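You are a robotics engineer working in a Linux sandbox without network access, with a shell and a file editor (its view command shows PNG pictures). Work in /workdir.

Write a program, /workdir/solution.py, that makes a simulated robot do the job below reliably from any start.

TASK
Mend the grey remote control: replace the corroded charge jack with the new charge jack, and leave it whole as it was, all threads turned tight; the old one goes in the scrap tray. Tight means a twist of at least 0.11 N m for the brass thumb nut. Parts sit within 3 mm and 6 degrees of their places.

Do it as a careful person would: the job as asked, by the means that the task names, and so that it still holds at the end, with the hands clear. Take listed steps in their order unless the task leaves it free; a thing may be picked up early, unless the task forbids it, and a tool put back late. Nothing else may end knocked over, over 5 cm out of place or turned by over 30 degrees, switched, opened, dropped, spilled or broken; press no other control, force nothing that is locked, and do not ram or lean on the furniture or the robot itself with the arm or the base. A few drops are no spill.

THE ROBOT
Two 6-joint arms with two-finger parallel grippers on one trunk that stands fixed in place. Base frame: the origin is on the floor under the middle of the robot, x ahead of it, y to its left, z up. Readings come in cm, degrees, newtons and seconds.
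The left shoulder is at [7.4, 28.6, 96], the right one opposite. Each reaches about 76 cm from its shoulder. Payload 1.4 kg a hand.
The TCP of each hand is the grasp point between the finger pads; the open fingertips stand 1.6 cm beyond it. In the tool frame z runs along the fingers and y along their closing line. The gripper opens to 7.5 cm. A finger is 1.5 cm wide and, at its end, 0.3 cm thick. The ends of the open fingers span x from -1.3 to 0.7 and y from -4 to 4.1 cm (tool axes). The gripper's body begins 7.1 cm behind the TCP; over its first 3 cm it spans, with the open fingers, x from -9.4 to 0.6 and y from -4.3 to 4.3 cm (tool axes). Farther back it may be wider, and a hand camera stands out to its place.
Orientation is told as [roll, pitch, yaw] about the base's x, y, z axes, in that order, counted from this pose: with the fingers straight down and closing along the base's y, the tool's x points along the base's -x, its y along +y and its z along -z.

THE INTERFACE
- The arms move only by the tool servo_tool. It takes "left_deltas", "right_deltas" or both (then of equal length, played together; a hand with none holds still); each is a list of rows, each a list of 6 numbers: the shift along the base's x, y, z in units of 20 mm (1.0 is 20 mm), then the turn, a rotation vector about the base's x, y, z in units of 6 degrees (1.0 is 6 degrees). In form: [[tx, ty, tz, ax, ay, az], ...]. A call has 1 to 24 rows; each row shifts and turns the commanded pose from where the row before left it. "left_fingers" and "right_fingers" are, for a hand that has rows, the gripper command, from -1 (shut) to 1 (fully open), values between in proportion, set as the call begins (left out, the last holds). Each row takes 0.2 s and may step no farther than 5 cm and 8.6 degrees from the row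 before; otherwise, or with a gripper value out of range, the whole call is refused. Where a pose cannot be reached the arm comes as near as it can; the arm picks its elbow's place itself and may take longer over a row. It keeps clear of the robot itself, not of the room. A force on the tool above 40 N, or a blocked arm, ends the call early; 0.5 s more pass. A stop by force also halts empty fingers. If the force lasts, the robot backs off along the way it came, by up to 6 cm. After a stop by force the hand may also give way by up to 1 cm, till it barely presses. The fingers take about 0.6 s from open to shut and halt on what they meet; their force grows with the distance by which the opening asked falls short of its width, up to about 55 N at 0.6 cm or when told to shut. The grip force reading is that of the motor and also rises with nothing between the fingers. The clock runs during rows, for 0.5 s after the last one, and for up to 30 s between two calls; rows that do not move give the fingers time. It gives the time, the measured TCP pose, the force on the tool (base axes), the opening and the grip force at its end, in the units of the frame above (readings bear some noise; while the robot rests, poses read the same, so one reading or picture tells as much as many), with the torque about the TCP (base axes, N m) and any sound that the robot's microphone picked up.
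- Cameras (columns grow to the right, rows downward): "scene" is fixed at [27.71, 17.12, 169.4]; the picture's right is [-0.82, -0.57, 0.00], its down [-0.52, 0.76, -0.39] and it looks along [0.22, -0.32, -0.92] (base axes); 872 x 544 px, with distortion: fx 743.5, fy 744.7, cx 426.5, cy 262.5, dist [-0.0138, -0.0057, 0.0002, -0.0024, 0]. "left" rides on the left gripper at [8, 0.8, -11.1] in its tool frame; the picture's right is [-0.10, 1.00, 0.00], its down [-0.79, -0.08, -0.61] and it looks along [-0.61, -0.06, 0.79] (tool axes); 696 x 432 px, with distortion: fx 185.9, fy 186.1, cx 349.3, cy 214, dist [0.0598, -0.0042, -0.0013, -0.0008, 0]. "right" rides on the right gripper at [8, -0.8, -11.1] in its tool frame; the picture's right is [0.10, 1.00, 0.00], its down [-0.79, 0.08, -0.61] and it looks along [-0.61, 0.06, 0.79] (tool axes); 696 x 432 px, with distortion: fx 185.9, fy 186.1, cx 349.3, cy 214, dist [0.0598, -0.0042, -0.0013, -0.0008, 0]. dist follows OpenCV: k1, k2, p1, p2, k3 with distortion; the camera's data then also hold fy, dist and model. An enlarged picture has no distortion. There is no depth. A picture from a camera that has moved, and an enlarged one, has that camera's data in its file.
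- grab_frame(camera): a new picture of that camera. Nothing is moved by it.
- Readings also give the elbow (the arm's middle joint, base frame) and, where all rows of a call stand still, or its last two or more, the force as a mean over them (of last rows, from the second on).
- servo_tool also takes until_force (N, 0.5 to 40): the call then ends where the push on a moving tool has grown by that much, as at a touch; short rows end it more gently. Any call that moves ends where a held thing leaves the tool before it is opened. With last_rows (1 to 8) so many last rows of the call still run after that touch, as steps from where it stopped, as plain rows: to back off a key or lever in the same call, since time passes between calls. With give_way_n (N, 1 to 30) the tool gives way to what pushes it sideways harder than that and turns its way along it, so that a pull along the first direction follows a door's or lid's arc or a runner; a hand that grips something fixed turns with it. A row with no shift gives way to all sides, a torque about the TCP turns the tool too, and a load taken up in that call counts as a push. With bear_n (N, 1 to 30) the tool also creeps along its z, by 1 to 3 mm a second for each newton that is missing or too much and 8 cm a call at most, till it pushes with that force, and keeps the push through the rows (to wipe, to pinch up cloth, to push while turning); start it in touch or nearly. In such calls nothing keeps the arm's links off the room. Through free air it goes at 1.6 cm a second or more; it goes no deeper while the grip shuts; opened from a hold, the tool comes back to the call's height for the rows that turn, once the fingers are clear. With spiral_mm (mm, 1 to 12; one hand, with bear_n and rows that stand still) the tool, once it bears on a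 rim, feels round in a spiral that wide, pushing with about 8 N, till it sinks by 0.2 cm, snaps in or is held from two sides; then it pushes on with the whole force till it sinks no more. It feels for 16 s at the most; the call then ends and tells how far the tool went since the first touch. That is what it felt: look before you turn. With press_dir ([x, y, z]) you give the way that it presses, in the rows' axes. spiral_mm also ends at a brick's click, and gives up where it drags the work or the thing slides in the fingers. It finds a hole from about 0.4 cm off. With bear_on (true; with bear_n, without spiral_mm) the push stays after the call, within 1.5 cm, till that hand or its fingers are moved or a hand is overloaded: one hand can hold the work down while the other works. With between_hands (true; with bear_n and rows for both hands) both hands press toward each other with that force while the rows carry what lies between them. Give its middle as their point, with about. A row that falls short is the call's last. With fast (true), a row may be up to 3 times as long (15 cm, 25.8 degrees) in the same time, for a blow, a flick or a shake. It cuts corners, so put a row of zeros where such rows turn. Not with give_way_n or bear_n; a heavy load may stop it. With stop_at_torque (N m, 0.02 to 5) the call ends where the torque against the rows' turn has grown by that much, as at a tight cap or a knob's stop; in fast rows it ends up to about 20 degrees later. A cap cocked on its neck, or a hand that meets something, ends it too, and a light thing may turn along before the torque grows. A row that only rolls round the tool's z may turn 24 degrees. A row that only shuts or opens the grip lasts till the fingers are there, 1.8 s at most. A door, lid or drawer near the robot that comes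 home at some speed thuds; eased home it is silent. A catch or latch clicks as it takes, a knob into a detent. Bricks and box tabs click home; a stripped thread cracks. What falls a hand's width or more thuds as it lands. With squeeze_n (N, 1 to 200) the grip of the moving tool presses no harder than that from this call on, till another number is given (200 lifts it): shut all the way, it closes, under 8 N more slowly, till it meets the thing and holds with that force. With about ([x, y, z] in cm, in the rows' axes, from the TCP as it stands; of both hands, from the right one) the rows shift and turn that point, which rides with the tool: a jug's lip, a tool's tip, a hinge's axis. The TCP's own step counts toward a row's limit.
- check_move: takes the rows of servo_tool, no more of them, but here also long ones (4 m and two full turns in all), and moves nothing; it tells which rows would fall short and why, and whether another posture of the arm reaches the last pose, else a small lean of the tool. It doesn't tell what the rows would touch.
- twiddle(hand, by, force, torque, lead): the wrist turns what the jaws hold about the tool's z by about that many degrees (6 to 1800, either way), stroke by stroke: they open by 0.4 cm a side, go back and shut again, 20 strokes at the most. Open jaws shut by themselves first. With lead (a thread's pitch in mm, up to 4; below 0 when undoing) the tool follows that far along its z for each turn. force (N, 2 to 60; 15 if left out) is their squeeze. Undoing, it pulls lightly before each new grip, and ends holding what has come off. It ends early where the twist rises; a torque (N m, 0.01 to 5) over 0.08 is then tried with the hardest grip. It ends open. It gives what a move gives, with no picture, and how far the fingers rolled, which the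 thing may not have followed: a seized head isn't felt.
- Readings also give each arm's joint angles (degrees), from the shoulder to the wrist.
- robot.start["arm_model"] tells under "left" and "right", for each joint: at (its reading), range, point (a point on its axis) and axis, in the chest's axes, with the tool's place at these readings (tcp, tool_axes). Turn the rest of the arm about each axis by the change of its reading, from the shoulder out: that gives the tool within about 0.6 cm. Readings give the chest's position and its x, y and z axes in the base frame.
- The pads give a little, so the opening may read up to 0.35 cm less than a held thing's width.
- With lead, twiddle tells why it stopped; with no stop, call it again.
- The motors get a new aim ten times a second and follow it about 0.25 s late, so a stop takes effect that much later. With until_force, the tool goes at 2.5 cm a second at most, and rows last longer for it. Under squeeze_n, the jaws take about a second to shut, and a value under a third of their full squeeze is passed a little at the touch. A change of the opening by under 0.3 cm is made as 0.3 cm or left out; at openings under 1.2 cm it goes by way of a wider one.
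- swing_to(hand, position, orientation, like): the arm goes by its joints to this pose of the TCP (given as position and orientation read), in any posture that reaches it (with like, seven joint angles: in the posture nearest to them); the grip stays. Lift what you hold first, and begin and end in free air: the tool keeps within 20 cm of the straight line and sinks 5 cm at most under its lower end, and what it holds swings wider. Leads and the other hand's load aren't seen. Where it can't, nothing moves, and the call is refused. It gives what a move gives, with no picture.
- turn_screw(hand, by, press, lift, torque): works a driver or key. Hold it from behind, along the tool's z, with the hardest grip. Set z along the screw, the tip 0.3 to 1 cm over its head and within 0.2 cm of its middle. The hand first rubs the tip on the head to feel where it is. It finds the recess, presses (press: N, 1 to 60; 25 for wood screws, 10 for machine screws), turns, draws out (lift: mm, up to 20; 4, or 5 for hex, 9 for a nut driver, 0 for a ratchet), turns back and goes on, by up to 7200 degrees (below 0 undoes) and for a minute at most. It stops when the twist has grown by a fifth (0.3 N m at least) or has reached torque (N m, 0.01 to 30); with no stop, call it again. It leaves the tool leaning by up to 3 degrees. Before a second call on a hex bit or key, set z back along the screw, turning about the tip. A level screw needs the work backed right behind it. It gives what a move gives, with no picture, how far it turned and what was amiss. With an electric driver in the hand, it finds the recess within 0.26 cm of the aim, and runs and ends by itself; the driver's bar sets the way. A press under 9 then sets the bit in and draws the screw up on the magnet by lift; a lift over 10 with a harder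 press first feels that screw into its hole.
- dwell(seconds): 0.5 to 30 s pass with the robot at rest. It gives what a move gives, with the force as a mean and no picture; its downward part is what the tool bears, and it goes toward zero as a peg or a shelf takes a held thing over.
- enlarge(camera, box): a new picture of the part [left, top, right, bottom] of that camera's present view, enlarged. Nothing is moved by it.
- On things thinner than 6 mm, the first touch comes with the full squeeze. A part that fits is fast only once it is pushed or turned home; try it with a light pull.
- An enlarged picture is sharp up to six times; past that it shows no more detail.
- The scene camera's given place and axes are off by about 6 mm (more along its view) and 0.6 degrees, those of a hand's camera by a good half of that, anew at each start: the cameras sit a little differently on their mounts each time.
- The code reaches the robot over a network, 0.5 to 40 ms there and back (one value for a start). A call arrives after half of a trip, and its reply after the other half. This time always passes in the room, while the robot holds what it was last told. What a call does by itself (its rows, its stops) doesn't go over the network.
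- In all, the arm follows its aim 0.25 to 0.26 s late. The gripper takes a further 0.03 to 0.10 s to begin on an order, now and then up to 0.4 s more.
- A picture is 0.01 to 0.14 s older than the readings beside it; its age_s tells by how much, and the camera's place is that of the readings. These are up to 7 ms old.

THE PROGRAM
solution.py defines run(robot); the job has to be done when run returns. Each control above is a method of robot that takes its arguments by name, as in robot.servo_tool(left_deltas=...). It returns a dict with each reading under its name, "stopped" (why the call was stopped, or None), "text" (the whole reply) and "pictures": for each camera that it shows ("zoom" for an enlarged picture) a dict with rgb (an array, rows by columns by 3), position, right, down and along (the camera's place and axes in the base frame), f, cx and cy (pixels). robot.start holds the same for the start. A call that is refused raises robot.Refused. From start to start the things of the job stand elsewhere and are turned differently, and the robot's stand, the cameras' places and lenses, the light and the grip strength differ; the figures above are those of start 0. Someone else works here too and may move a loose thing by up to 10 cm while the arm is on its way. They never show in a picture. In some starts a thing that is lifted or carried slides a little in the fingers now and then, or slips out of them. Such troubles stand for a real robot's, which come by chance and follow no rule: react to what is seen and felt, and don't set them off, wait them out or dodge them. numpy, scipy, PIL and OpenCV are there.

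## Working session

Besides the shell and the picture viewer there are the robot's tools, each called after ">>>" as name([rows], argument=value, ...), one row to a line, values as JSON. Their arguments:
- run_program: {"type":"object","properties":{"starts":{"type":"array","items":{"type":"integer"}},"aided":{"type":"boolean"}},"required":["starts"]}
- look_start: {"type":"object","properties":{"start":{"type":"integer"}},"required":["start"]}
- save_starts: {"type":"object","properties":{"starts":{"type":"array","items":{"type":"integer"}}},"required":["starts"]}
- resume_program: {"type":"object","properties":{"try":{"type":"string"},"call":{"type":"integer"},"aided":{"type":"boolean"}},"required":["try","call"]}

Start 0 reads:
clock: 0.0
left_position: [26.42, 5.72, 100.37]
left_orientation: [-1.5, 0.1, -0.7]
left_ft_force: [0.5, -1.0, 0.5]
left_wrist_torque: [0.0, 0.03, 0.01]
left_grip_width: 7.51
left_grip_force: 0.0
left_joint angles: [43.9, 16.2, 0.0, 80.7, 82.2, 88.8, 43.2]
left_elbow: [12.7, 23.48, 121.39]
right_position: [29.3, -15.93, 100.1]
right_orientation: [1.1, -0.4, 0.8]
right_ft_force: [0.2, 0.6, -0.4]
right_wrist_torque: [-0.03, -0.02, 0.0]
right_grip_width: 7.51
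right_grip_force: 0.0
right_joint angles: [26.6, 7.9, 0.0, 91.3, 80.0, 89.2, 25.8]
right_elbow: [11.0, -27.5, 122.17]
chest position: [-0.02, 0.0, 96.01]
chest axes: [[1.0, 0.0004, 0.0], [-0.0004, 1.0, 0.0], [0.0, 0.0, 1.0]]
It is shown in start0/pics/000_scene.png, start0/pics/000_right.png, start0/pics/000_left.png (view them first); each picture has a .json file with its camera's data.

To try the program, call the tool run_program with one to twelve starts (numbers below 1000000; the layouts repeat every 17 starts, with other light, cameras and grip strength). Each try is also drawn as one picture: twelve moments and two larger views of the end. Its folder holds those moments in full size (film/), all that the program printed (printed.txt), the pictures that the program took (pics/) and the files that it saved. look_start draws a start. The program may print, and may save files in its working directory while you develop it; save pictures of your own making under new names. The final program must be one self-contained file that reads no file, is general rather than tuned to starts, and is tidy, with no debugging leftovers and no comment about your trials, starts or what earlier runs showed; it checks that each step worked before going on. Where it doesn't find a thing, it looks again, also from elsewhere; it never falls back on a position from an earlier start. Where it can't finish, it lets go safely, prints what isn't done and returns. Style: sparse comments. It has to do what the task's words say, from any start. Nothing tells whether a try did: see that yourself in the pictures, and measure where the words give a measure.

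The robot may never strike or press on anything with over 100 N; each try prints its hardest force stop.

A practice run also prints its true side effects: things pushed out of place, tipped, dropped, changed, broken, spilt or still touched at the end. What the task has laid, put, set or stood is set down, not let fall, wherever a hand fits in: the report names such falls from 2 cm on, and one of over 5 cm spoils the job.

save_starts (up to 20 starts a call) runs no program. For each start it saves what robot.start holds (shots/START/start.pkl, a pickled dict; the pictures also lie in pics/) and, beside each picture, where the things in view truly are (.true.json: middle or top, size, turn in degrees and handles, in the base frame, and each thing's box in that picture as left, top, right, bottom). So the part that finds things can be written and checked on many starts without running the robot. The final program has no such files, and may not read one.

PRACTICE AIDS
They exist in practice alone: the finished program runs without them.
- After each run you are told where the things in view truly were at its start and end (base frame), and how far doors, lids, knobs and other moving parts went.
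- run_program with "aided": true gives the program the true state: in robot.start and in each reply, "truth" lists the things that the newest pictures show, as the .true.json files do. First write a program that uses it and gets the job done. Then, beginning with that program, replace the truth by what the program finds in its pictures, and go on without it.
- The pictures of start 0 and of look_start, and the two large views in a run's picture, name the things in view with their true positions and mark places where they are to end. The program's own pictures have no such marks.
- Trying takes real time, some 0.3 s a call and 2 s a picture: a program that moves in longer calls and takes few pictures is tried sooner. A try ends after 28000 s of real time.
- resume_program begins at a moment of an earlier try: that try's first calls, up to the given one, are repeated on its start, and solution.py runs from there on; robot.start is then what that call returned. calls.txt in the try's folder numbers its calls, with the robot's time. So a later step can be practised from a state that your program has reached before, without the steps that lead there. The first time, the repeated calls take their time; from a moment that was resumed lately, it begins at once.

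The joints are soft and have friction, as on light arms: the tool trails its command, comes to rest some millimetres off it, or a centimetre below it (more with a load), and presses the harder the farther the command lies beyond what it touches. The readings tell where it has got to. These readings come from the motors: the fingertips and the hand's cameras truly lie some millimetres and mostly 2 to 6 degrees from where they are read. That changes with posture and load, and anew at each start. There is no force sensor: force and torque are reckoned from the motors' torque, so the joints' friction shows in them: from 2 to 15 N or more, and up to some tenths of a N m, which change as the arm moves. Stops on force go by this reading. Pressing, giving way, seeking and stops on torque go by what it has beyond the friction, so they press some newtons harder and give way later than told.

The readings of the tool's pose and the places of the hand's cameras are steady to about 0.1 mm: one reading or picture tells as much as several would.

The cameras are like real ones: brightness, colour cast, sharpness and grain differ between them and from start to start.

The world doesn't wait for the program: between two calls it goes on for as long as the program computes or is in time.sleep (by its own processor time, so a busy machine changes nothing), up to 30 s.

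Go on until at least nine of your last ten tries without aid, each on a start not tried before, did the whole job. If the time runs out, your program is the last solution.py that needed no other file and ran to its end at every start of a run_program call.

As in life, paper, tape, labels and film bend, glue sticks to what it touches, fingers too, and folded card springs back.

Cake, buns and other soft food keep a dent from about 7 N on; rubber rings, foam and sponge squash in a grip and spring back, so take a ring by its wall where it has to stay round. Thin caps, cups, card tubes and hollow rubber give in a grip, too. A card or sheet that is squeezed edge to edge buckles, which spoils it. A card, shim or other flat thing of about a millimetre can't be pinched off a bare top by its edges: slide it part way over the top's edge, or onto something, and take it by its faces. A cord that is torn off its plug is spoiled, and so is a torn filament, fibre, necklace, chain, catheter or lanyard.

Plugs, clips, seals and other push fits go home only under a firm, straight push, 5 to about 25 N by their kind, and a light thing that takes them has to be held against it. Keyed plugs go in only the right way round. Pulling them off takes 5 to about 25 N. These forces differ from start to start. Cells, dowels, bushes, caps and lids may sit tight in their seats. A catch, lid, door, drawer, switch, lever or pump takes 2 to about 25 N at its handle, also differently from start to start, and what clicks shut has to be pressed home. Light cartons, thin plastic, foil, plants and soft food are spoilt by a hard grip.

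```bash
cd /workdir; ls -laR . | head -50; for f in start0/pics/*.json; do echo $f; cat $f; echo; done; nproc; free -g; python3 -V
```

```text
.:
total 16
drwxr-xr-x  4 agent agent 4096 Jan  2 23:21 .
drwxr-xr-x 22 root  root  4096 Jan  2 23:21 ..
drwxr-xr-x  2 agent agent 4096 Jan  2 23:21 pics
drwxr-xr-x  3 agent agent 4096 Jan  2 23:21 start0

./pics:
total 8
drwxr-xr-x 2 agent agent 4096 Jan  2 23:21 .
drwxr-xr-x 4 agent agent 4096 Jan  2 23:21 ..

./start0:
total 12
drwxr-xr-x 3 agent agent 4096 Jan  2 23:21 .
drwxr-xr-x 4 agent agent 4096 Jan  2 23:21 ..
drwxr-xr-x 2 agent agent 4096 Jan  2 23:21 pics

./start0/pics:
total 1528
drwxr-xr-x 2 agent agent   4096 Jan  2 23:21 .
drwxr-xr-x 3 agent agent   4096 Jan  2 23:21 ..
-rw-r--r-- 1 agent agent    275 Jan  1  1970 000_left.json
-rw-r--r-- 1 agent agent 404095 Jan  1  1970 000_left.png
-rw-r--r-- 1 agent agent    276 Jan  1  1970 000_right.json
-rw-r--r-- 1 agent agent 411966 Jan  1  1970 000_right.png
-rw-r--r-- 1 agent agent    276 Jan  1  1970 000_scene.json
-rw-r--r-- 1 agent agent 722125 Jan  1  1970 000_scene.png
start0/pics/000_left.json
{"position": [18.4, 6.84, 111.55], "right": [0.1095, 0.9936, -0.0268], "down": [0.788, -0.0703, 0.6117], "along": [0.6059, -0.0881, -0.7906], "f": 185.9, "cx": 349.3, "cy": 214.0, "fy": 186.1, "dist": [0.0598, -0.0042, -0.0013, -0.0008, 0], "model": "radial", "age_s": 0.134}
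start0/pics/000_right.json
{"position": [21.22, -17.03, 111.19], "right": [-0.1119, 0.9936, 0.0169], "down": [0.7824, 0.0776, 0.618], "along": [0.6127, 0.0824, -0.7861], "f": 185.9, "cx": 349.3, "cy": 214.0, "fy": 186.1, "dist": [0.0598, -0.0042, -0.0013, -0.0008, 0], "model": "radial", "age_s": 0.113}
start0/pics/000_scene.json
{"position": [27.71, 17.12, 169.4], "right": [-0.8236, -0.5672, 0.0], "down": [-0.5216, 0.7574, -0.3929], "along": [0.2228, -0.3236, -0.9196], "f": 743.5, "cx": 426.5, "cy": 262.5, "fy": 744.7, "dist": [-0.0138, -0.0057, 0.0002, -0.0024, 0], "model": "radial", "age_s": 0.122}
2
               total        used        free      shared  buff/cache   available
Mem:               3           0           3           0           0           3
Swap:              0           0           0
Python 3.13.15
```

View /workdir/start0/pics/000_scene.png

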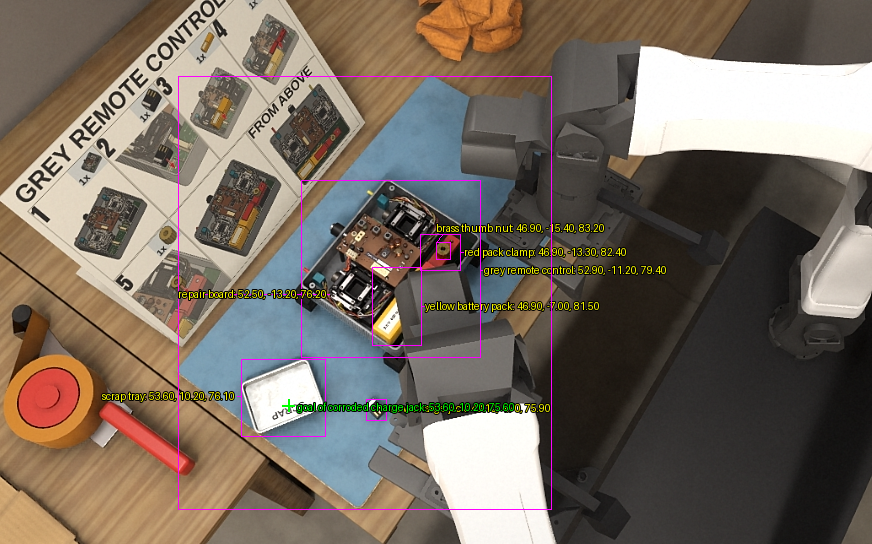

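View /workdir/start0/pics/000_right.png

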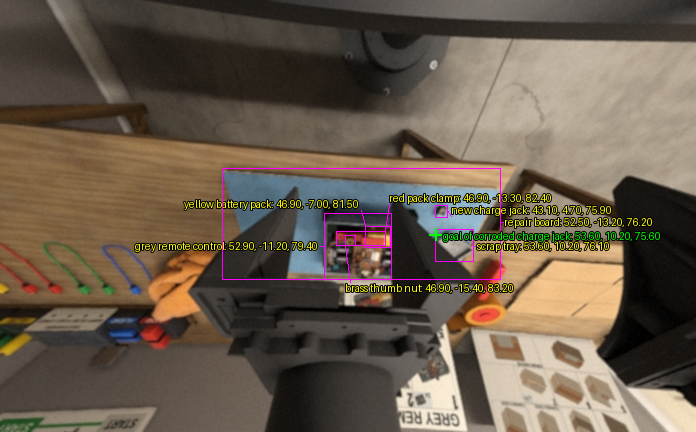

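View /workdir/start0/pics/000_left.png

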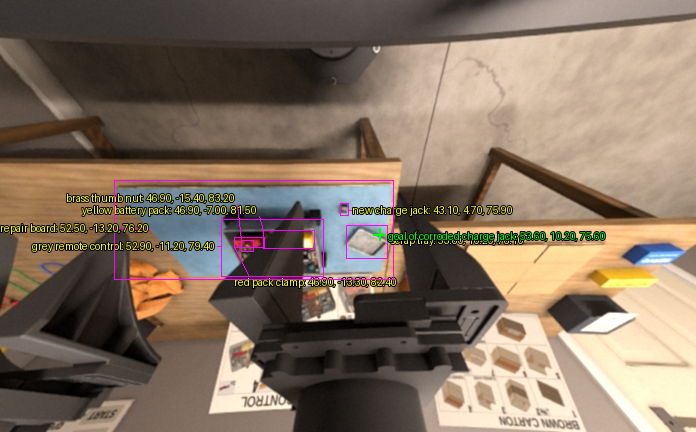

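>>> save_starts(starts=[0,1,2,3,4,5,6,7,8,9,10,11,12,13,14,15,16])

```text
shots/0: start.pkl, pics/000_scene.true.json, pics/000_right.true.json, pics/000_left.true.json
shots/1: start.pkl, pics/000_scene.true.json, pics/000_right.true.json, pics/000_left.true.json
shots/2: start.pkl, pics/000_scene.true.json, pics/000_right.true.json, pics/000_left.true.json
shots/3: start.pkl, pics/000_scene.true.json, pics/000_right.true.json, pics/000_left.true.json
shots/4: start.pkl, pics/000_scene.true.json, pics/000_right.true.json, pics/000_left.true.json
shots/5: start.pkl, pics/000_scene.true.json, pics/000_right.true.json, pics/000_left.true.json
shots/6: start.pkl, pics/000_scene.true.json, pics/000_right.true.json, pics/000_left.true.json
shots/7: start.pkl, pics/000_scene.true.json, pics/000_right.true.json, pics/000_left.true.json
shots/8: start.pkl, pics/000_scene.true.json, pics/000_right.true.json, pics/000_left.true.json
shots/9: start.pkl, pics/000_scene.true.json, pics/000_right.true.json, pics/000_left.true.json
shots/10: start.pkl, pics/000_scene.true.json, pics/000_right.true.json, pics/000_left.true.json
shots/11: start.pkl, pics/000_scene.true.json, pics/000_right.true.json, pics/000_left.true.json
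shots/12: start.pkl, pics/000_scene.true.json, pics/000_right.true.json, pics/000_left.true.json
shots/13: start.pkl, pics/000_scene.true.json, pics/000_right.true.json, pics/000_left.true.json
shots/14: start.pkl, pics/000_scene.true.json, pics/000_right.true.json, pics/000_left.true.json
shots/15: start.pkl, pics/000_scene.true.json, pics/000_right.true.json, pics/000_left.true.json
shots/16: start.pkl, pics/000_scene.true.json, pics/000_right.true.json, pics/000_left.true.json
```

```bash
cd /workdir; ls -la shots/0 shots/0/pics; cat shots/0/pics/000_scene.true.json; echo; python3 -c "
import pickle
d=pickle.load(open('shots/0/start.pkl','rb'))
for k,v in d.items():
    if k=='pictures':
        for c,p in v.items(): print(c,{a:(b if a!='rgb' else b.shape) for a,b in p.items()})
    else: print(k,':',v)
"; pip list 2>/dev/null
```

```text
shots/0:
total 3172
drwxr-xr-x  3 agent agent    4096 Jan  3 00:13 .
drwxr-xr-x 19 agent agent    4096 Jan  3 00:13 ..
drwxr-xr-x  2 agent agent    4096 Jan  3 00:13 pics
-rw-r--r--  1 agent agent 3232103 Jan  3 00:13 start.pkl

shots/0/pics:
total 1564
drwxr-xr-x 2 agent agent   4096 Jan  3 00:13 .
drwxr-xr-x 3 agent agent   4096 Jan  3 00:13 ..
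-rw-r--r-- 1 agent agent    275 Jan  1  1970 000_left.json
-rw-r--r-- 1 agent agent 408658 Jan  1  1970 000_left.png
-rw-r--r-- 1 agent agent   1279 Jan  1  1970 000_left.true.json
-rw-r--r-- 1 agent agent    276 Jan  1  1970 000_right.json
-rw-r--r-- 1 agent agent 420887 Jan  1  1970 000_right.png
-rw-r--r-- 1 agent agent   1279 Jan  1  1970 000_right.true.json
-rw-r--r-- 1 agent agent    276 Jan  1  1970 000_scene.json
-rw-r--r-- 1 agent agent 735867 Jan  1  1970 000_scene.png
-rw-r--r-- 1 agent agent   1278 Jan  1  1970 000_scene.true.json
{"time_s": 0.0, "things": [{"name": "yellow battery pack", "centre": [46.9, -7.0, 81.5], "size": [10.0, 2.8, 2.8], "yaw": -90.0, "tilt": 0, "foot_top_z": [80.1, 82.9], "box": [372, 267, 421, 345]}, {"name": "red pack clamp", "centre": [46.9, -13.3, 82.4], "size": [9.8, 1.8, 1.8], "yaw": -90.0, "tilt": 0, "foot_top_z": [81.5, 83.3], "box": [420, 234, 460, 270]}, {"name": "new charge jack", "centre": [43.1, 4.7, 75.9], "size": [2.2, 1.5, 1.4], "yaw": 171.0, "tilt": 0, "foot_top_z": [75.2, 76.6], "box": [366, 399, 386, 420]}, {"name": "brass thumb nut", "centre": [46.9, -15.4, 83.2], "size": [1.8, 1.8, 1.4], "yaw": -90.0, "tilt": 0, "foot_top_z": [82.5, 83.9], "box": [436, 242, 450, 259]}, {"name": "scrap tray", "top": [53.6, 10.2, 75.6], "size": [8.0, 6.0], "yaw": 58.0}, {"name": "grey remote control", "centre": [52.9, -11.2, 79.4], "size": [19.0, 17.4, 7.8], "yaw": -90.0, "tilt": 0, "foot_top_z": [75.5, 83.3], "box": [301, 180, 480, 357]}, {"name": "repair board", "centre": [52.5, -13.2, 76.2], "size": [57.6, 30.0, 4.5], "yaw": -90.0, "tilt": 0, "foot_top_z": [74.0, 78.5], "box": [178, 76, 551, 509]}, {"name": "scrap tray", "centre": [53.6, 10.2, 76.1], "size": [9.0, 7.0, 1.8], "yaw": 58.0, "tilt": 0, "foot_top_z": [75.2, 77.0], "box":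 [241, 359, 325, 436]}]}
stopped : None
text : clock: 0.0
left_position: [26.42, 5.72, 100.37]
left_orientation: [-1.5, 0.1, -0.7]
left_ft_force: [0.5, -1.0, 0.5]
left_wrist_torque: [0.0, 0.03, 0.01]
left_grip_width: 7.51
left_grip_force: 0.0
left_joint angles: [43.9, 16.2, 0.0, 80.7, 82.2, 88.8, 43.2]
left_elbow: [12.7, 23.48, 121.39]
right_position: [29.3, -15.93, 100.1]
right_orientation: [1.1, -0.4, 0.8]
right_ft_force: [0.2, 0.6, -0.4]
right_wrist_torque: [-0.03, -0.02, 0.0]
right_grip_width: 7.51
right_grip_force: 0.0
right_joint angles: [26.6, 7.9, 0.0, 91.3, 80.0, 89.2, 25.8]
right_elbow: [11.0, -27.5, 122.17]
chest position: [-0.02, 0.0, 96.01]
chest axes: [[1.0, 0.0004, 0.0], [-0.0004, 1.0, 0.0], [0.0, 0.0, 1.0]]
clock : 0.0
left_position : [26.42, 5.72, 100.37]
left_orientation : [-1.5, 0.1, -0.7]
left_ft_force : [0.5, -1.0, 0.5]
left_wrist_torque : [0.0, 0.03, 0.01]
left_grip_width : 7.51
left_grip_force : 0.0
left_joint angles : [43.9, 16.2, 0.0, 80.7, 82.2, 88.8, 43.2]
left_elbow : [12.7, 23.48, 121.39]
right_position : [29.3, -15.93, 100.1]
right_orientation : [1.1, -0.4, 0.8]
right_ft_force : [0.2, 0.6, -0.4]
right_wrist_torque : [-0.03, -0.02, 0.0]
right_grip_width : 7.51
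right_grip_force : 0.0
right_joint angles : [26.6, 7.9, 0.0, 91.3, 80.0, 89.2, 25.8]
right_elbow : [11.0, -27.5, 122.17]
chest position : [-0.02, 0.0, 96.01]
chest axes : [[1.0, 0.0004, 0.0], [-0.0004, 1.0, 0.0], [0.0, 0.0, 1.0]]
scene {'position': array([ 27.71,  17.12, 169.4 ]), 'right': array([-0.8236, -0.5672,  0.    ]), 'down': array([-0.5216,  0.7574, -0.3929]), 'along': array([ 0.2228, -0.3236, -0.9196]), 'f': 743.5, 'cx': 426.5, 'cy': 262.5, 'fy': 744.7, 'dist': array([-0.0138, -0.0057,  0.0002, -0.0024,  0.    ]), 'model': 'radial', 'age_s': 0.122, 'rgb': (544, 872, 3)}
right {'position': array([ 21.22, -17.03, 111.19]), 'right': array([-0.1119,  0.9936,  0.0169]), 'down': array([0.7824, 0.0776, 0.618 ]), 'along': array([ 0.6127,  0.0824, -0.7861]), 'f': 185.9, 'cx': 349.3, 'cy': 214.0, 'fy': 186.1, 'dist': array([ 0.0598, -0.0042, -0.0013, -0.0008,  0.    ]), 'model': 'radial', 'age_s': 0.113, 'rgb': (432, 696, 3)}
left {'position': array([ 18.4 ,   6.84, 111.55]), 'right': array([ 0.1095,  0.9936, -0.0268]), 'down': array([ 0.788 , -0.0703,  0.6117]), 'along': array([ 0.6059, -0.0881, -0.7906]), 'f': 185.9, 'cx': 349.3, 'cy': 214.0, 'fy': 186.1, 'dist': array([ 0.0598, -0.0042, -0.0013, -0.0008,  0.    ]), 'model': 'radial', 'age_s': 0.134, 'rgb': (432, 696, 3)}
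arm_model : {'left': {'at': [43.86, 16.19, 0.01, 80.69, 82.23, 88.83, 43.17], 'range': [[-148.0, 173.0], [-88.0, 118.0], [0.0, 0.0], [2.0, 175.0], [-88.0, 88.0], [2.0, 178.0], [-118.0, 118.0]], 'point': [[6.0, 30.0, -4.09], [7.44, 28.61, 0.0], [7.44, 28.61, 0.0], [12.75, 23.51, 25.35], [30.8, 6.16, 28.38], [33.74, 3.35, 21.04], [30.88, 5.99, 17.45]], 'axis': [[0.0, 0.0, -1.0], [0.6929, 0.7211, 0.0], [0.0, 0.0, 0.0], [0.6929, 0.7211, 0.0], [0.6929, 0.7211, 0.0], [0.721, -0.6928, 0.0157], [0.0028, 0.0256, 0.9997]], 'slides': [False, False, False, False, False, False, False], 'tcp': [26.44, 5.71, 4.37], 'tool_axes': [[-0.9999, 0.0121, 0.0025], [0.0121, 0.9996, -0.0256], [-0.0028, -0.0256, -0.9997]]}, 'right': {'at': [26.59, 7.87, 0.0, 91.35, 80.0, 89.2, 25.78], 'range': [[-148.0, 173.0], [-88.0, 118.0], [0.0, 0.0], [2.0, 175.0], [-88.0, 88.0], [2.0, 178.0], [-118.0, 118.0]], 'point': [[6.0, -30.0, -4.09], [7.79, -29.1, 0.0], [7.79, -29.1, 0.0], [11.02, -27.48, 26.15], [33.51, -16.23, 28.15], [37.13, -14.42, 20.8], [33.62, -16.12, 17.22]], 'axis': [[0.0, 0.0, 1.0], [-0.4476, 0.8942, 0.0], [0.0, 0.0, 0.0], [-0.4476, 0.8942, 0.0], [-0.4476, 0.8942, 0.0], [-0.8942, -0.4475, -0.0136], [0.0059, 0.0186, -0.9998]], 'slides': [False, False, False, False, False, False, False], 'tcp': [29.3, -15.94, 4.1], 'tool_axes': [[-0.9999, -0.0141, -0.0062], [-0.0142, 0.9997, 0.0185], [0.0059, 0.0186, -0.9998]]}}
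```

View /workdir/shots/0/pics/000_scene.png

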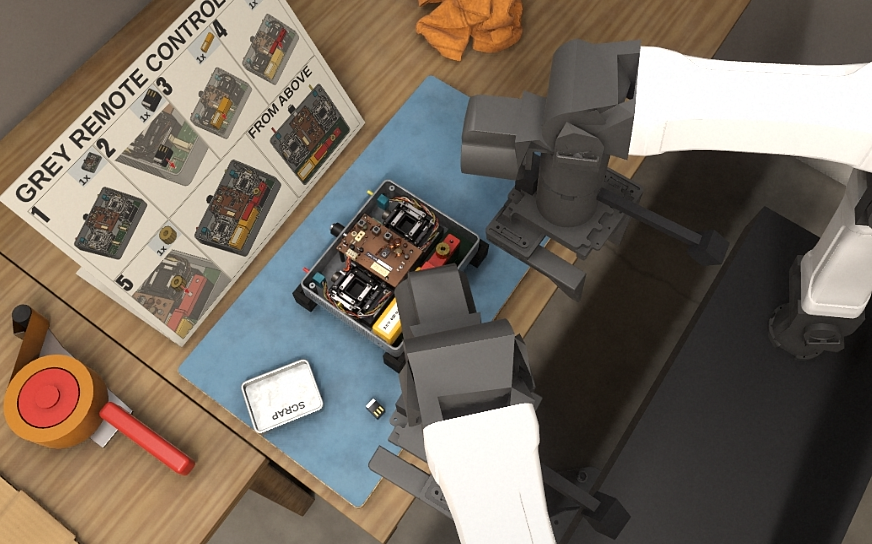

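```bash
cd /workdir; python3 -c "
import json,pickle
for s in range(17):
    d=pickle.load(open(f'shots/{s}/start.pkl','rb'))
    print('---',s,d['left_position'],d['right_position'],d['chest position'],d['pictures']['scene']['position'],d['pictures']['scene']['f'],d['pictures']['left']['f'])
    seen={}
    for c in ['scene','left','right']:
        for t in json.load(open(f'shots/{s}/pics/000_{c}.true.json'))['things']:
            if 'centre' in t: seen[t['name']]=t
    for n,t in sorted(seen.items()): print('  ',n,t['centre'],t['size'],t['yaw'],t.get('tilt'),t.get('foot_top_z'))
"
python3 -c "
from PIL import Image
for k in range(3):
    W=Image.new('RGB',(872*2,544*3))
    for i in range(6):
        s=k*6+i
        if s>16: break
        W.paste(Image.open(f'shots/{s}/pics/000_scene.png'),((i%2)*872,(i//2)*544))
    W.save(f'pics/sheet{k}.png')
"
```

```text
--- 0 [26.42, 5.72, 100.37] [29.3, -15.93, 100.1] [-0.02, 0.0, 96.01] [ 27.71  17.12 169.4 ] 743.5 185.9
   brass thumb nut [46.9, -15.4, 83.2] [1.8, 1.8, 1.4] -90.0 0 [82.5, 83.9]
   grey remote control [52.9, -11.2, 79.4] [19.0, 17.4, 7.8] -90.0 0 [75.5, 83.3]
   new charge jack [43.1, 4.7, 75.9] [2.2, 1.5, 1.4] 171.0 0 [75.2, 76.6]
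   red pack clamp [46.9, -13.3, 82.4] [9.8, 1.8, 1.8] -90.0 0 [81.5, 83.3]
   repair board [52.5, -13.2, 76.2] [57.6, 30.0, 4.5] -90.0 0 [74.0, 78.5]
   scrap tray [53.6, 10.2, 76.1] [9.0, 7.0, 1.8] 58.0 0 [75.2, 77.0]
   yellow battery pack [46.9, -7.0, 81.5] [10.0, 2.8, 2.8] -90.0 0 [80.1, 82.9]
--- 1 [28.28, 17.65, 102.86] [26.44, -5.67, 100.18] [-0.02, 0.0, 96.0] [  6.39 -68.6  138.37] 743.5 185.9
   brass thumb nut [31.9, -5.4, 83.2] [1.8, 1.8, 1.4] -90.0 0 [82.5, 83.9]
   grey remote control [37.9, -1.2, 79.4] [19.0, 17.4, 7.8] -90.0 0 [75.5, 83.3]
   new charge jack [33.0, 15.9, 75.9] [2.2, 1.5, 1.4] 126.0 0 [75.2, 76.6]
   red pack clamp [31.9, -3.3, 82.4] [9.8, 1.8, 1.8] -90.0 0 [81.5, 83.3]
   red tape gun [57.4, 35.9, 76.9] [30.7, 12.5, 5.8] 2.0 0 [74.0, 79.8]
   repair board [37.5, -3.2, 76.2] [57.6, 30.0, 4.5] -90.0 0 [74.0, 78.5]
   scrap tray [23.2, 15.8, 76.1] [9.0, 7.0, 1.8] -174.0 0 [75.2, 77.0]
   yellow battery pack [31.9, 2.9, 81.5] [10.0, 2.8, 2.8] -90.0 0 [80.1, 82.9]
--- 2 [31.0, 13.84, 100.21] [27.0, -44.87, 99.79] [0.01, 0.01, 95.99] [ 18.75  -7.2  176.89] 648.8 185.9Traceback (most recent call last):
  File "<string>", line 10, in <module>
    for n,t in sorted(seen.items()): print('  ',n,t['centre'],t['size'],t['yaw'],t.get('tilt'),t.get('foot_top_z'))
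                                                              ~^^^^^^^^
KeyError: 'size'
```

View /workdir/pics/sheet0.png

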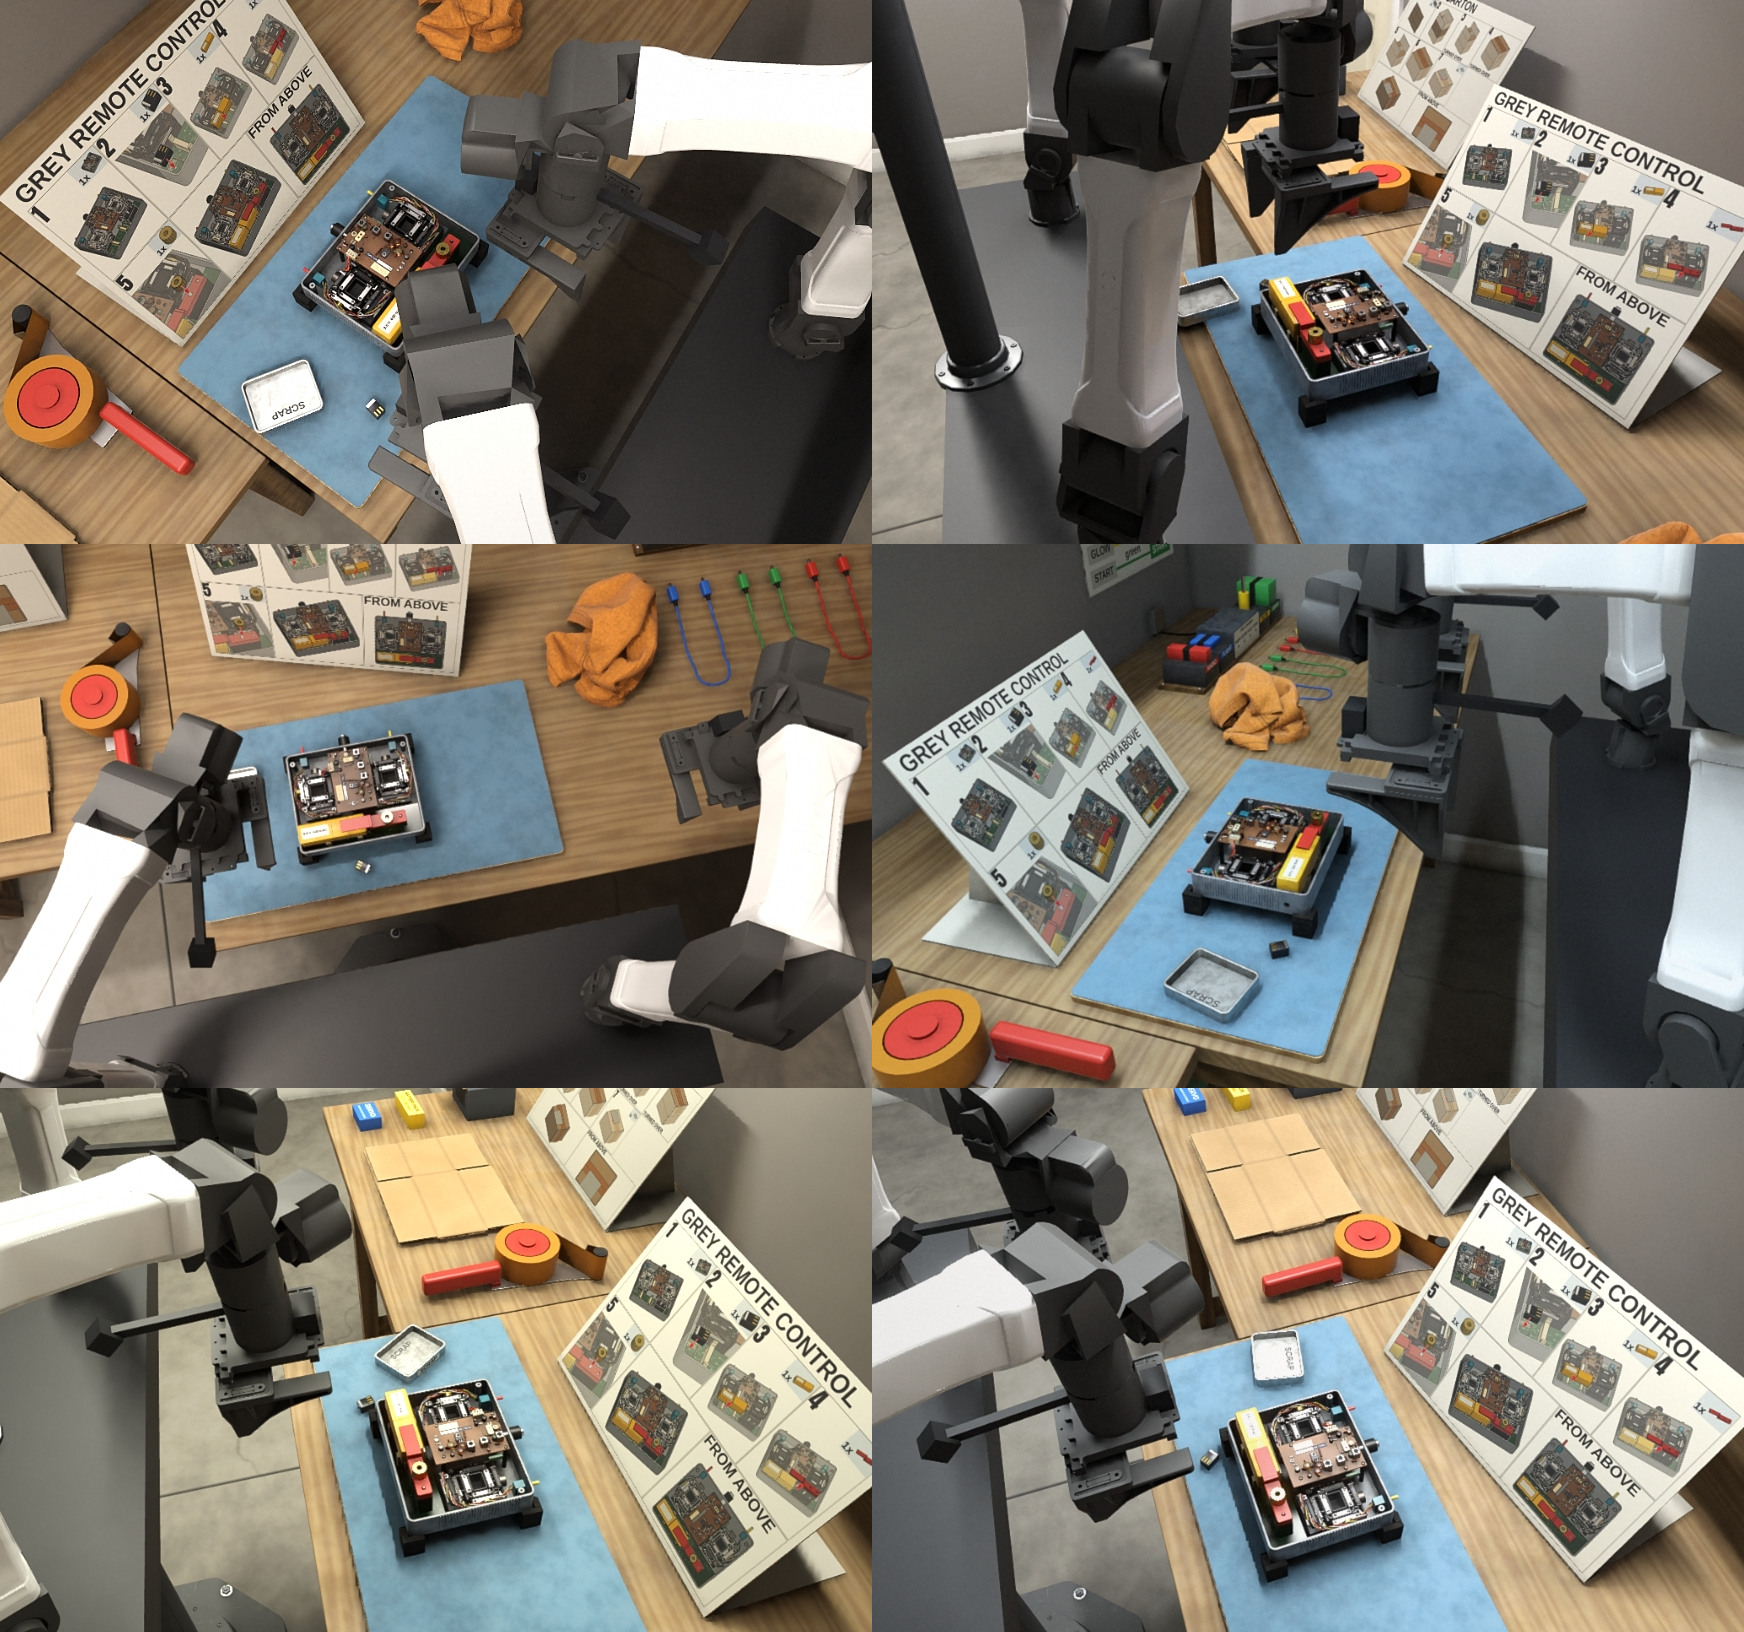

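```bash
cd /workdir; python3 -c "
import json,pickle
for s in range(17):
    d=pickle.load(open(f'shots/{s}/start.pkl','rb'))
    print('---',s,d['left_position'],d['right_position'],d['chest position'],d['pictures']['scene']['position'],d['pictures']['scene']['f'],d['pictures']['left']['f'])
    seen={}
    for c in ['scene','left','right']:
        for t in json.load(open(f'shots/{s}/pics/000_{c}.true.json'))['things']:
            if 'centre' in t: seen[t['name']]=t
    for n,t in sorted(seen.items()):
        if any(k in n for k in ['nut','remote','jack','repair','scrap']): print('  ',n,t['centre'],t.get('size'),t.get('yaw'),t.get('tilt'),t.get('foot_top_z'))
"

```

```text
--- 0 [26.42, 5.72, 100.37] [29.3, -15.93, 100.1] [-0.02, 0.0, 96.01] [ 27.71  17.12 169.4 ] 743.5 185.9
   brass thumb nut [46.9, -15.4, 83.2] [1.8, 1.8, 1.4] -90.0 0 [82.5, 83.9]
   grey remote control [52.9, -11.2, 79.4] [19.0, 17.4, 7.8] -90.0 0 [75.5, 83.3]
   new charge jack [43.1, 4.7, 75.9] [2.2, 1.5, 1.4] 171.0 0 [75.2, 76.6]
   repair board [52.5, -13.2, 76.2] [57.6, 30.0, 4.5] -90.0 0 [74.0, 78.5]
   scrap tray [53.6, 10.2, 76.1] [9.0, 7.0, 1.8] 58.0 0 [75.2, 77.0]
--- 1 [28.28, 17.65, 102.86] [26.44, -5.67, 100.18] [-0.02, 0.0, 96.0] [  6.39 -68.6  138.37] 743.5 185.9
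   brass thumb nut [31.9, -5.4, 83.2] [1.8, 1.8, 1.4] -90.0 0 [82.5, 83.9]
   grey remote control [37.9, -1.2, 79.4] [19.0, 17.4, 7.8] -90.0 0 [75.5, 83.3]
   new charge jack [33.0, 15.9, 75.9] [2.2, 1.5, 1.4] 126.0 0 [75.2, 76.6]
   repair board [37.5, -3.2, 76.2] [57.6, 30.0, 4.5] -90.0 0 [74.0, 78.5]
   scrap tray [23.2, 15.8, 76.1] [9.0, 7.0, 1.8] -174.0 0 [75.2, 77.0]
--- 2 [31.0, 13.84, 100.21] [27.0, -44.87, 99.79] [0.01, 0.01, 95.99] [ 18.75  -7.2  176.89] 648.8 185.9
   brass thumb nut [36.9, -5.4, 83.2] [1.8, 1.8, 1.4] -90.0 0 [82.5, 83.9]
   grey remote control [42.9, -1.2, 79.4] [19.0, 17.4, 7.8] -90.0 0 [75.5, 83.3]
   new charge jack [31.3, -0.1, 75.9] [2.2, 1.5, 1.4] 54.0 0 [75.2, 76.6]
   repair board [42.5, -3.2, 76.2] [57.6, 30.0, 4.5] -90.0 0 [74.0, 78.5]
   scrap tray [47.0, 18.3, 76.1] [9.0, 7.0, 1.8] -90.0 0 [75.2, 77.0]
--- 3 [29.32, 15.48, 100.12] [31.14, -11.76, 100.12] [0.01, -0.02, 96.03] [ 25.94  70.79 135.88] 711.8 185.9
   brass thumb nut [46.9, -5.4, 83.2] [1.8, 1.8, 1.4] -90.0 0 [82.5, 83.9]
   grey remote control [52.9, -1.2, 79.4] [19.0, 17.4, 7.8] -90.0 0 [75.5, 83.3]
   new charge jack [46.5, 12.6, 75.9] [2.2, 1.5, 1.4] 34.0 0 [75.2, 76.6]
   repair board [52.5, -3.2, 76.2] [57.6, 30.0, 4.5] -90.0 0 [74.0, 78.5]
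   scrap tray [52.0, 20.2, 76.1] [9.0, 7.0, 1.8] -13.0 0 [75.2, 77.0]
--- 4 [25.49, 9.58, 102.55] [29.64, -14.39, 100.17] [-0.01, -0.02, 96.0] [ 36.03 -64.12 154.88] 743.5 185.9
   brass thumb nut [46.9, -15.4, 83.2] [1.8, 1.8, 1.4] -90.0 0 [82.5, 83.9]
   grey remote control [52.9, -11.2, 79.4] [19.0, 17.4, 7.8] -90.0 0 [75.5, 83.3]
   new charge jack [43.5, 2.3, 75.9] [2.2, 1.5, 1.4] 14.0 0 [75.2, 76.6]
   repair board [52.5, -13.2, 76.2] [57.6, 30.0, 4.5] -90.0 0 [74.0, 78.5]
   scrap tray [51.8, 10.2, 76.1] [9.0, 7.0, 1.8] 36.0 0 [75.2, 77.0]
--- 5 [26.48, 7.45, 100.13] [28.9, -16.9, 100.01] [0.01, -0.01, 96.0] [ 35.52 -56.26 159.87] 743.5 185.9
   brass thumb nut [46.9, -15.4, 83.2] [1.8, 1.8, 1.4] -90.0 0 [82.5, 83.9]
   grey remote control [52.9, -11.2, 79.4] [19.0, 17.4, 7.8] -90.0 0 [75.5, 83.3]
   new charge jack [41.2, -3.4, 75.9] [2.2, 1.5, 1.4] -146.0 0 [75.2, 76.6]
   repair board [52.5, -13.2, 76.2] [57.6, 30.0, 4.5] -90.0 0 [74.0, 78.5]
   scrap tray [54.9, 10.0, 76.1] [9.0, 7.0, 1.8] -103.0 0 [75.2, 77.0]
--- 6 [25.64, 8.28, 100.3] [30.32, -13.27, 100.13] [0.02, 0.01, 95.99] [ -0.62  58.22 138.85] 743.5 185.9
   brass thumb nut [31.9, -10.4, 83.2] [1.8, 1.8, 1.4] -90.0 0 [82.5, 83.9]
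   grey remote control [37.9, -6.2, 79.4] [19.0, 17.4, 7.8] -90.0 0 [75.5, 83.3]
   new charge jack [38.9, 6.0, 75.9] [2.2, 1.5, 1.4] -32.0 0 [75.2, 76.6]
   repair board [37.5, -8.2, 76.2] [57.6, 30.0, 4.5] -90.0 0 [74.0, 78.5]
   repair leaflet [70.0, -9.1, 87.3] [42.0, 19.3, 26.5] -92.0 0 [74.0, 100.5]
   scrap tray [38.4, 15.1, 76.1] [9.0, 7.0, 1.8] -80.0 0 [75.2, 77.0]
--- 7 [27.25, 3.91, 100.27] [32.14, -23.14, 100.12] [0.0, -0.02, 96.01] [ 16.73  63.48 106.1 ] 743.5 185.9
   brass thumb nut [41.9, -20.4, 83.2] [1.8, 1.8, 1.4] -90.0 0 [82.5, 83.9]
   corroded charge jack [41.9, -8.1, 79.2] [2.2, 1.5, 1.4] -90.0 0 [78.5, 79.9]
   grey remote control [47.9, -16.2, 79.4] [19.0, 17.4, 7.8] -90.0 0 [75.5, 83.3]
   new charge jack [44.1, -1.1, 75.9] [2.2, 1.5, 1.4] 178.0 0 [75.2, 76.6]
   repair board [47.5, -18.2, 76.2] [57.6, 30.0, 4.5] -90.0 0 [74.0, 78.5]
   scrap tray [52.0, 3.3, 76.1] [9.0, 7.0, 1.8] -90.0 0 [75.2, 77.0]
--- 8 [26.65, 6.91, 100.38] [32.96, -21.86, 100.13] [0.0, -0.01, 96.0] [ 25.56 -12.04 174.26] 640.1 185.9
   brass thumb nut [46.9, -15.4, 83.2] [1.8, 1.8, 1.4] -90.0 0 [82.5, 83.9]
   grey remote control [52.9, -11.2, 79.4] [19.0, 17.4, 7.8] -90.0 0 [75.5, 83.3]
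   new charge jack [50.5, 2.2, 75.9] [2.2, 1.5, 1.4] 49.0 0 [75.2, 76.6]
   repair board [52.5, -13.2, 76.2] [57.6, 30.0, 4.5] -90.0 0 [74.0, 78.5]
   scrap tray [57.0, 8.3, 76.1] [9.0, 7.0, 1.8] -90.0 0 [75.2, 77.0]
--- 9 [27.4, 19.06, 102.98] [26.55, -4.79, 100.22] [0.0, -0.01, 96.01] [ 24.62  15.1  175.73] 667.8 185.9
   brass thumb nut [41.9, -0.4, 83.2] [1.8, 1.8, 1.4] -90.0 0 [82.5, 83.9]
   grey remote control [47.9, 3.8, 79.4] [19.0, 17.4, 7.8] -90.0 0 [75.5, 83.3]
   new charge jack [36.9, 10.7, 75.9] [2.2, 1.5, 1.4] -84.0 0 [75.2, 76.6]
   repair board [47.5, 1.8, 76.2] [57.6, 30.0, 4.5] -90.0 0 [74.0, 78.5]
   scrap tray [44.9, 26.5, 76.1] [9.0, 7.0, 1.8] 45.0 0 [75.2, 77.0]
--- 10 [27.2, 3.96, 100.13] [29.52, -26.13, 100.02] [-0.01, -0.0, 95.98] [ 16.85  -4.67 171.77] 701.7 185.9
   brass thumb nut [41.9, -20.4, 83.2] [1.8, 1.8, 1.4] -90.0 0 [82.5, 83.9]
   grey remote control [47.9, -16.2, 79.4] [19.0, 17.4, 7.8] -90.0 0 [75.5, 83.3]
   new charge jack [52.3, -4.1, 75.9] [2.2, 1.5, 1.4] -1.0 0 [75.2, 76.6]
   repair board [47.5, -18.2, 76.2] [57.6, 30.0, 4.5] -90.0 0 [74.0, 78.5]
   scrap tray [52.0, 3.3, 76.1] [9.0, 7.0, 1.8] -90.0 0 [75.2, 77.0]
--- 11 [25.83, 8.27, 100.21] [29.98, -14.49, 100.12] [-0.0, 0.01, 95.99] [  9.63  62.92 114.67] 743.5 185.9
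   brass thumb nut [41.9, -15.4, 83.2] [1.8, 1.8, 1.4] -90.0 0 [82.5, 83.9]
   corroded charge jack [41.9, -3.1, 79.2] [2.2, 1.5, 1.4] -90.0 0 [78.5, 79.9]
   grey remote control [47.9, -11.2, 79.4] [19.0, 17.4, 7.8] -90.0 0 [75.5, 83.3]
   new charge jack [50.3, 1.2, 75.9] [2.2, 1.5, 1.4] 93.0 0 [75.2, 76.6]
   repair board [47.5, -13.2, 76.2] [57.6, 30.0, 4.5] -90.0 0 [74.0, 78.5]
   scrap tray [52.0, 8.3, 76.1] [9.0, 7.0, 1.8] -90.0 0 [75.2, 77.0]
--- 12 [25.88, 9.98, 100.18] [30.89, -12.94, 100.12] [-0.01, -0.01, 95.99] [ -8.36  62.08 116.07] 737.9 185.9
   brass thumb nut [41.9, -10.4, 83.2] [1.8, 1.8, 1.4] -90.0 0 [82.5, 83.9]
   grey remote control [47.9, -6.2, 79.4] [19.0, 17.4, 7.8] -90.0 0 [75.5, 83.3]
   new charge jack [48.7, 6.3, 75.9] [2.2, 1.5, 1.4] 10.0 0 [75.2, 76.6]
   repair board [47.5, -8.2, 76.2] [57.6, 30.0, 4.5] -90.0 0 [74.0, 78.5]
   scrap tray [37.0, 13.0, 76.1] [9.0, 7.0, 1.8] -29.0 0 [75.2, 77.0]
--- 13 [26.62, 7.15, 100.16] [28.63, -17.28, 100.05] [-0.01, -0.0, 95.99] [  2.79  62.58 118.71] 743.5 185.9
   brass thumb nut [36.9, -15.4, 83.2] [1.8, 1.8, 1.4] -90.0 0 [82.5, 83.9]
   grey remote control [42.9, -11.2, 79.4] [19.0, 17.4, 7.8] -90.0 0 [75.5, 83.3]
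   new charge jack [38.8, 5.7, 75.9] [2.2, 1.5, 1.4] 141.0 0 [75.2, 76.6]
   repair board [42.5, -13.2, 76.2] [57.6, 30.0, 4.5] -90.0 0 [74.0, 78.5]
   scrap tray [47.0, 8.3, 76.1] [9.0, 7.0, 1.8] -90.0 0 [75.2, 77.0]
--- 14 [31.41, 24.2, 100.02] [29.27, -41.07, 99.91] [0.0, 0.0, 96.02] [ 26.96   6.01 176.57] 643.9 185.9
   brass thumb nut [41.9, -0.4, 83.2] [1.8, 1.8, 1.4] -90.0 0 [82.5, 83.9]
   grey remote control [47.9, 3.8, 79.4] [19.0, 17.4, 7.8] -90.0 0 [75.5, 83.3]
   new charge jack [37.1, 21.2, 75.9] [2.2, 1.5, 1.4] 23.0 0 [75.2, 76.6]
   repair board [47.5, 1.8, 76.2] [57.6, 30.0, 4.5] -90.0 0 [74.0, 78.5]
   scrap tray [52.0, 23.3, 76.1] [9.0, 7.0, 1.8] -90.0 0 [75.2, 77.0]
--- 15 [26.43, 5.87, 100.36] [31.73, -23.73, 99.98] [-0.01, -0.0, 96.01] [ 27.     5.58 172.49] 710.3 185.9
   brass thumb nut [36.9, -15.4, 83.2] [1.8, 1.8, 1.4] -90.0 0 [82.5, 83.9]
   grey remote control [42.9, -11.2, 79.4] [19.0, 17.4, 7.8] -90.0 0 [75.5, 83.3]
   new charge jack [31.1, -12.3, 75.9] [2.2, 1.5, 1.4] 162.0 0 [75.2, 76.6]
   repair board [42.5, -13.2, 76.2] [57.6, 30.0, 4.5] -90.0 0 [74.0, 78.5]
   scrap tray [47.0, 8.3, 76.1] [9.0, 7.0, 1.8] -90.0 0 [75.2, 77.0]
--- 16 [29.68, 15.62, 100.06] [27.37, -44.54, 99.69] [0.01, 0.01, 96.02] [ 25.28 -25.68 174.82] 743.5 185.9
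   brass thumb nut [46.9, -5.4, 83.2] [1.8, 1.8, 1.4] -90.0 0 [82.5, 83.9]
   grey remote control [52.9, -1.2, 79.4] [19.0, 17.4, 7.8] -90.0 0 [75.5, 83.3]
   new charge jack [41.2, 10.8, 75.9] [2.2, 1.5, 1.4] -104.0 0 [75.2, 76.6]
   repair board [52.5, -3.2, 76.2] [57.6, 30.0, 4.5] -90.0 0 [74.0, 78.5]
   scrap tray [57.0, 18.3, 76.1] [9.0, 7.0, 1.8] -90.0 0 [75.2, 77.0]
```

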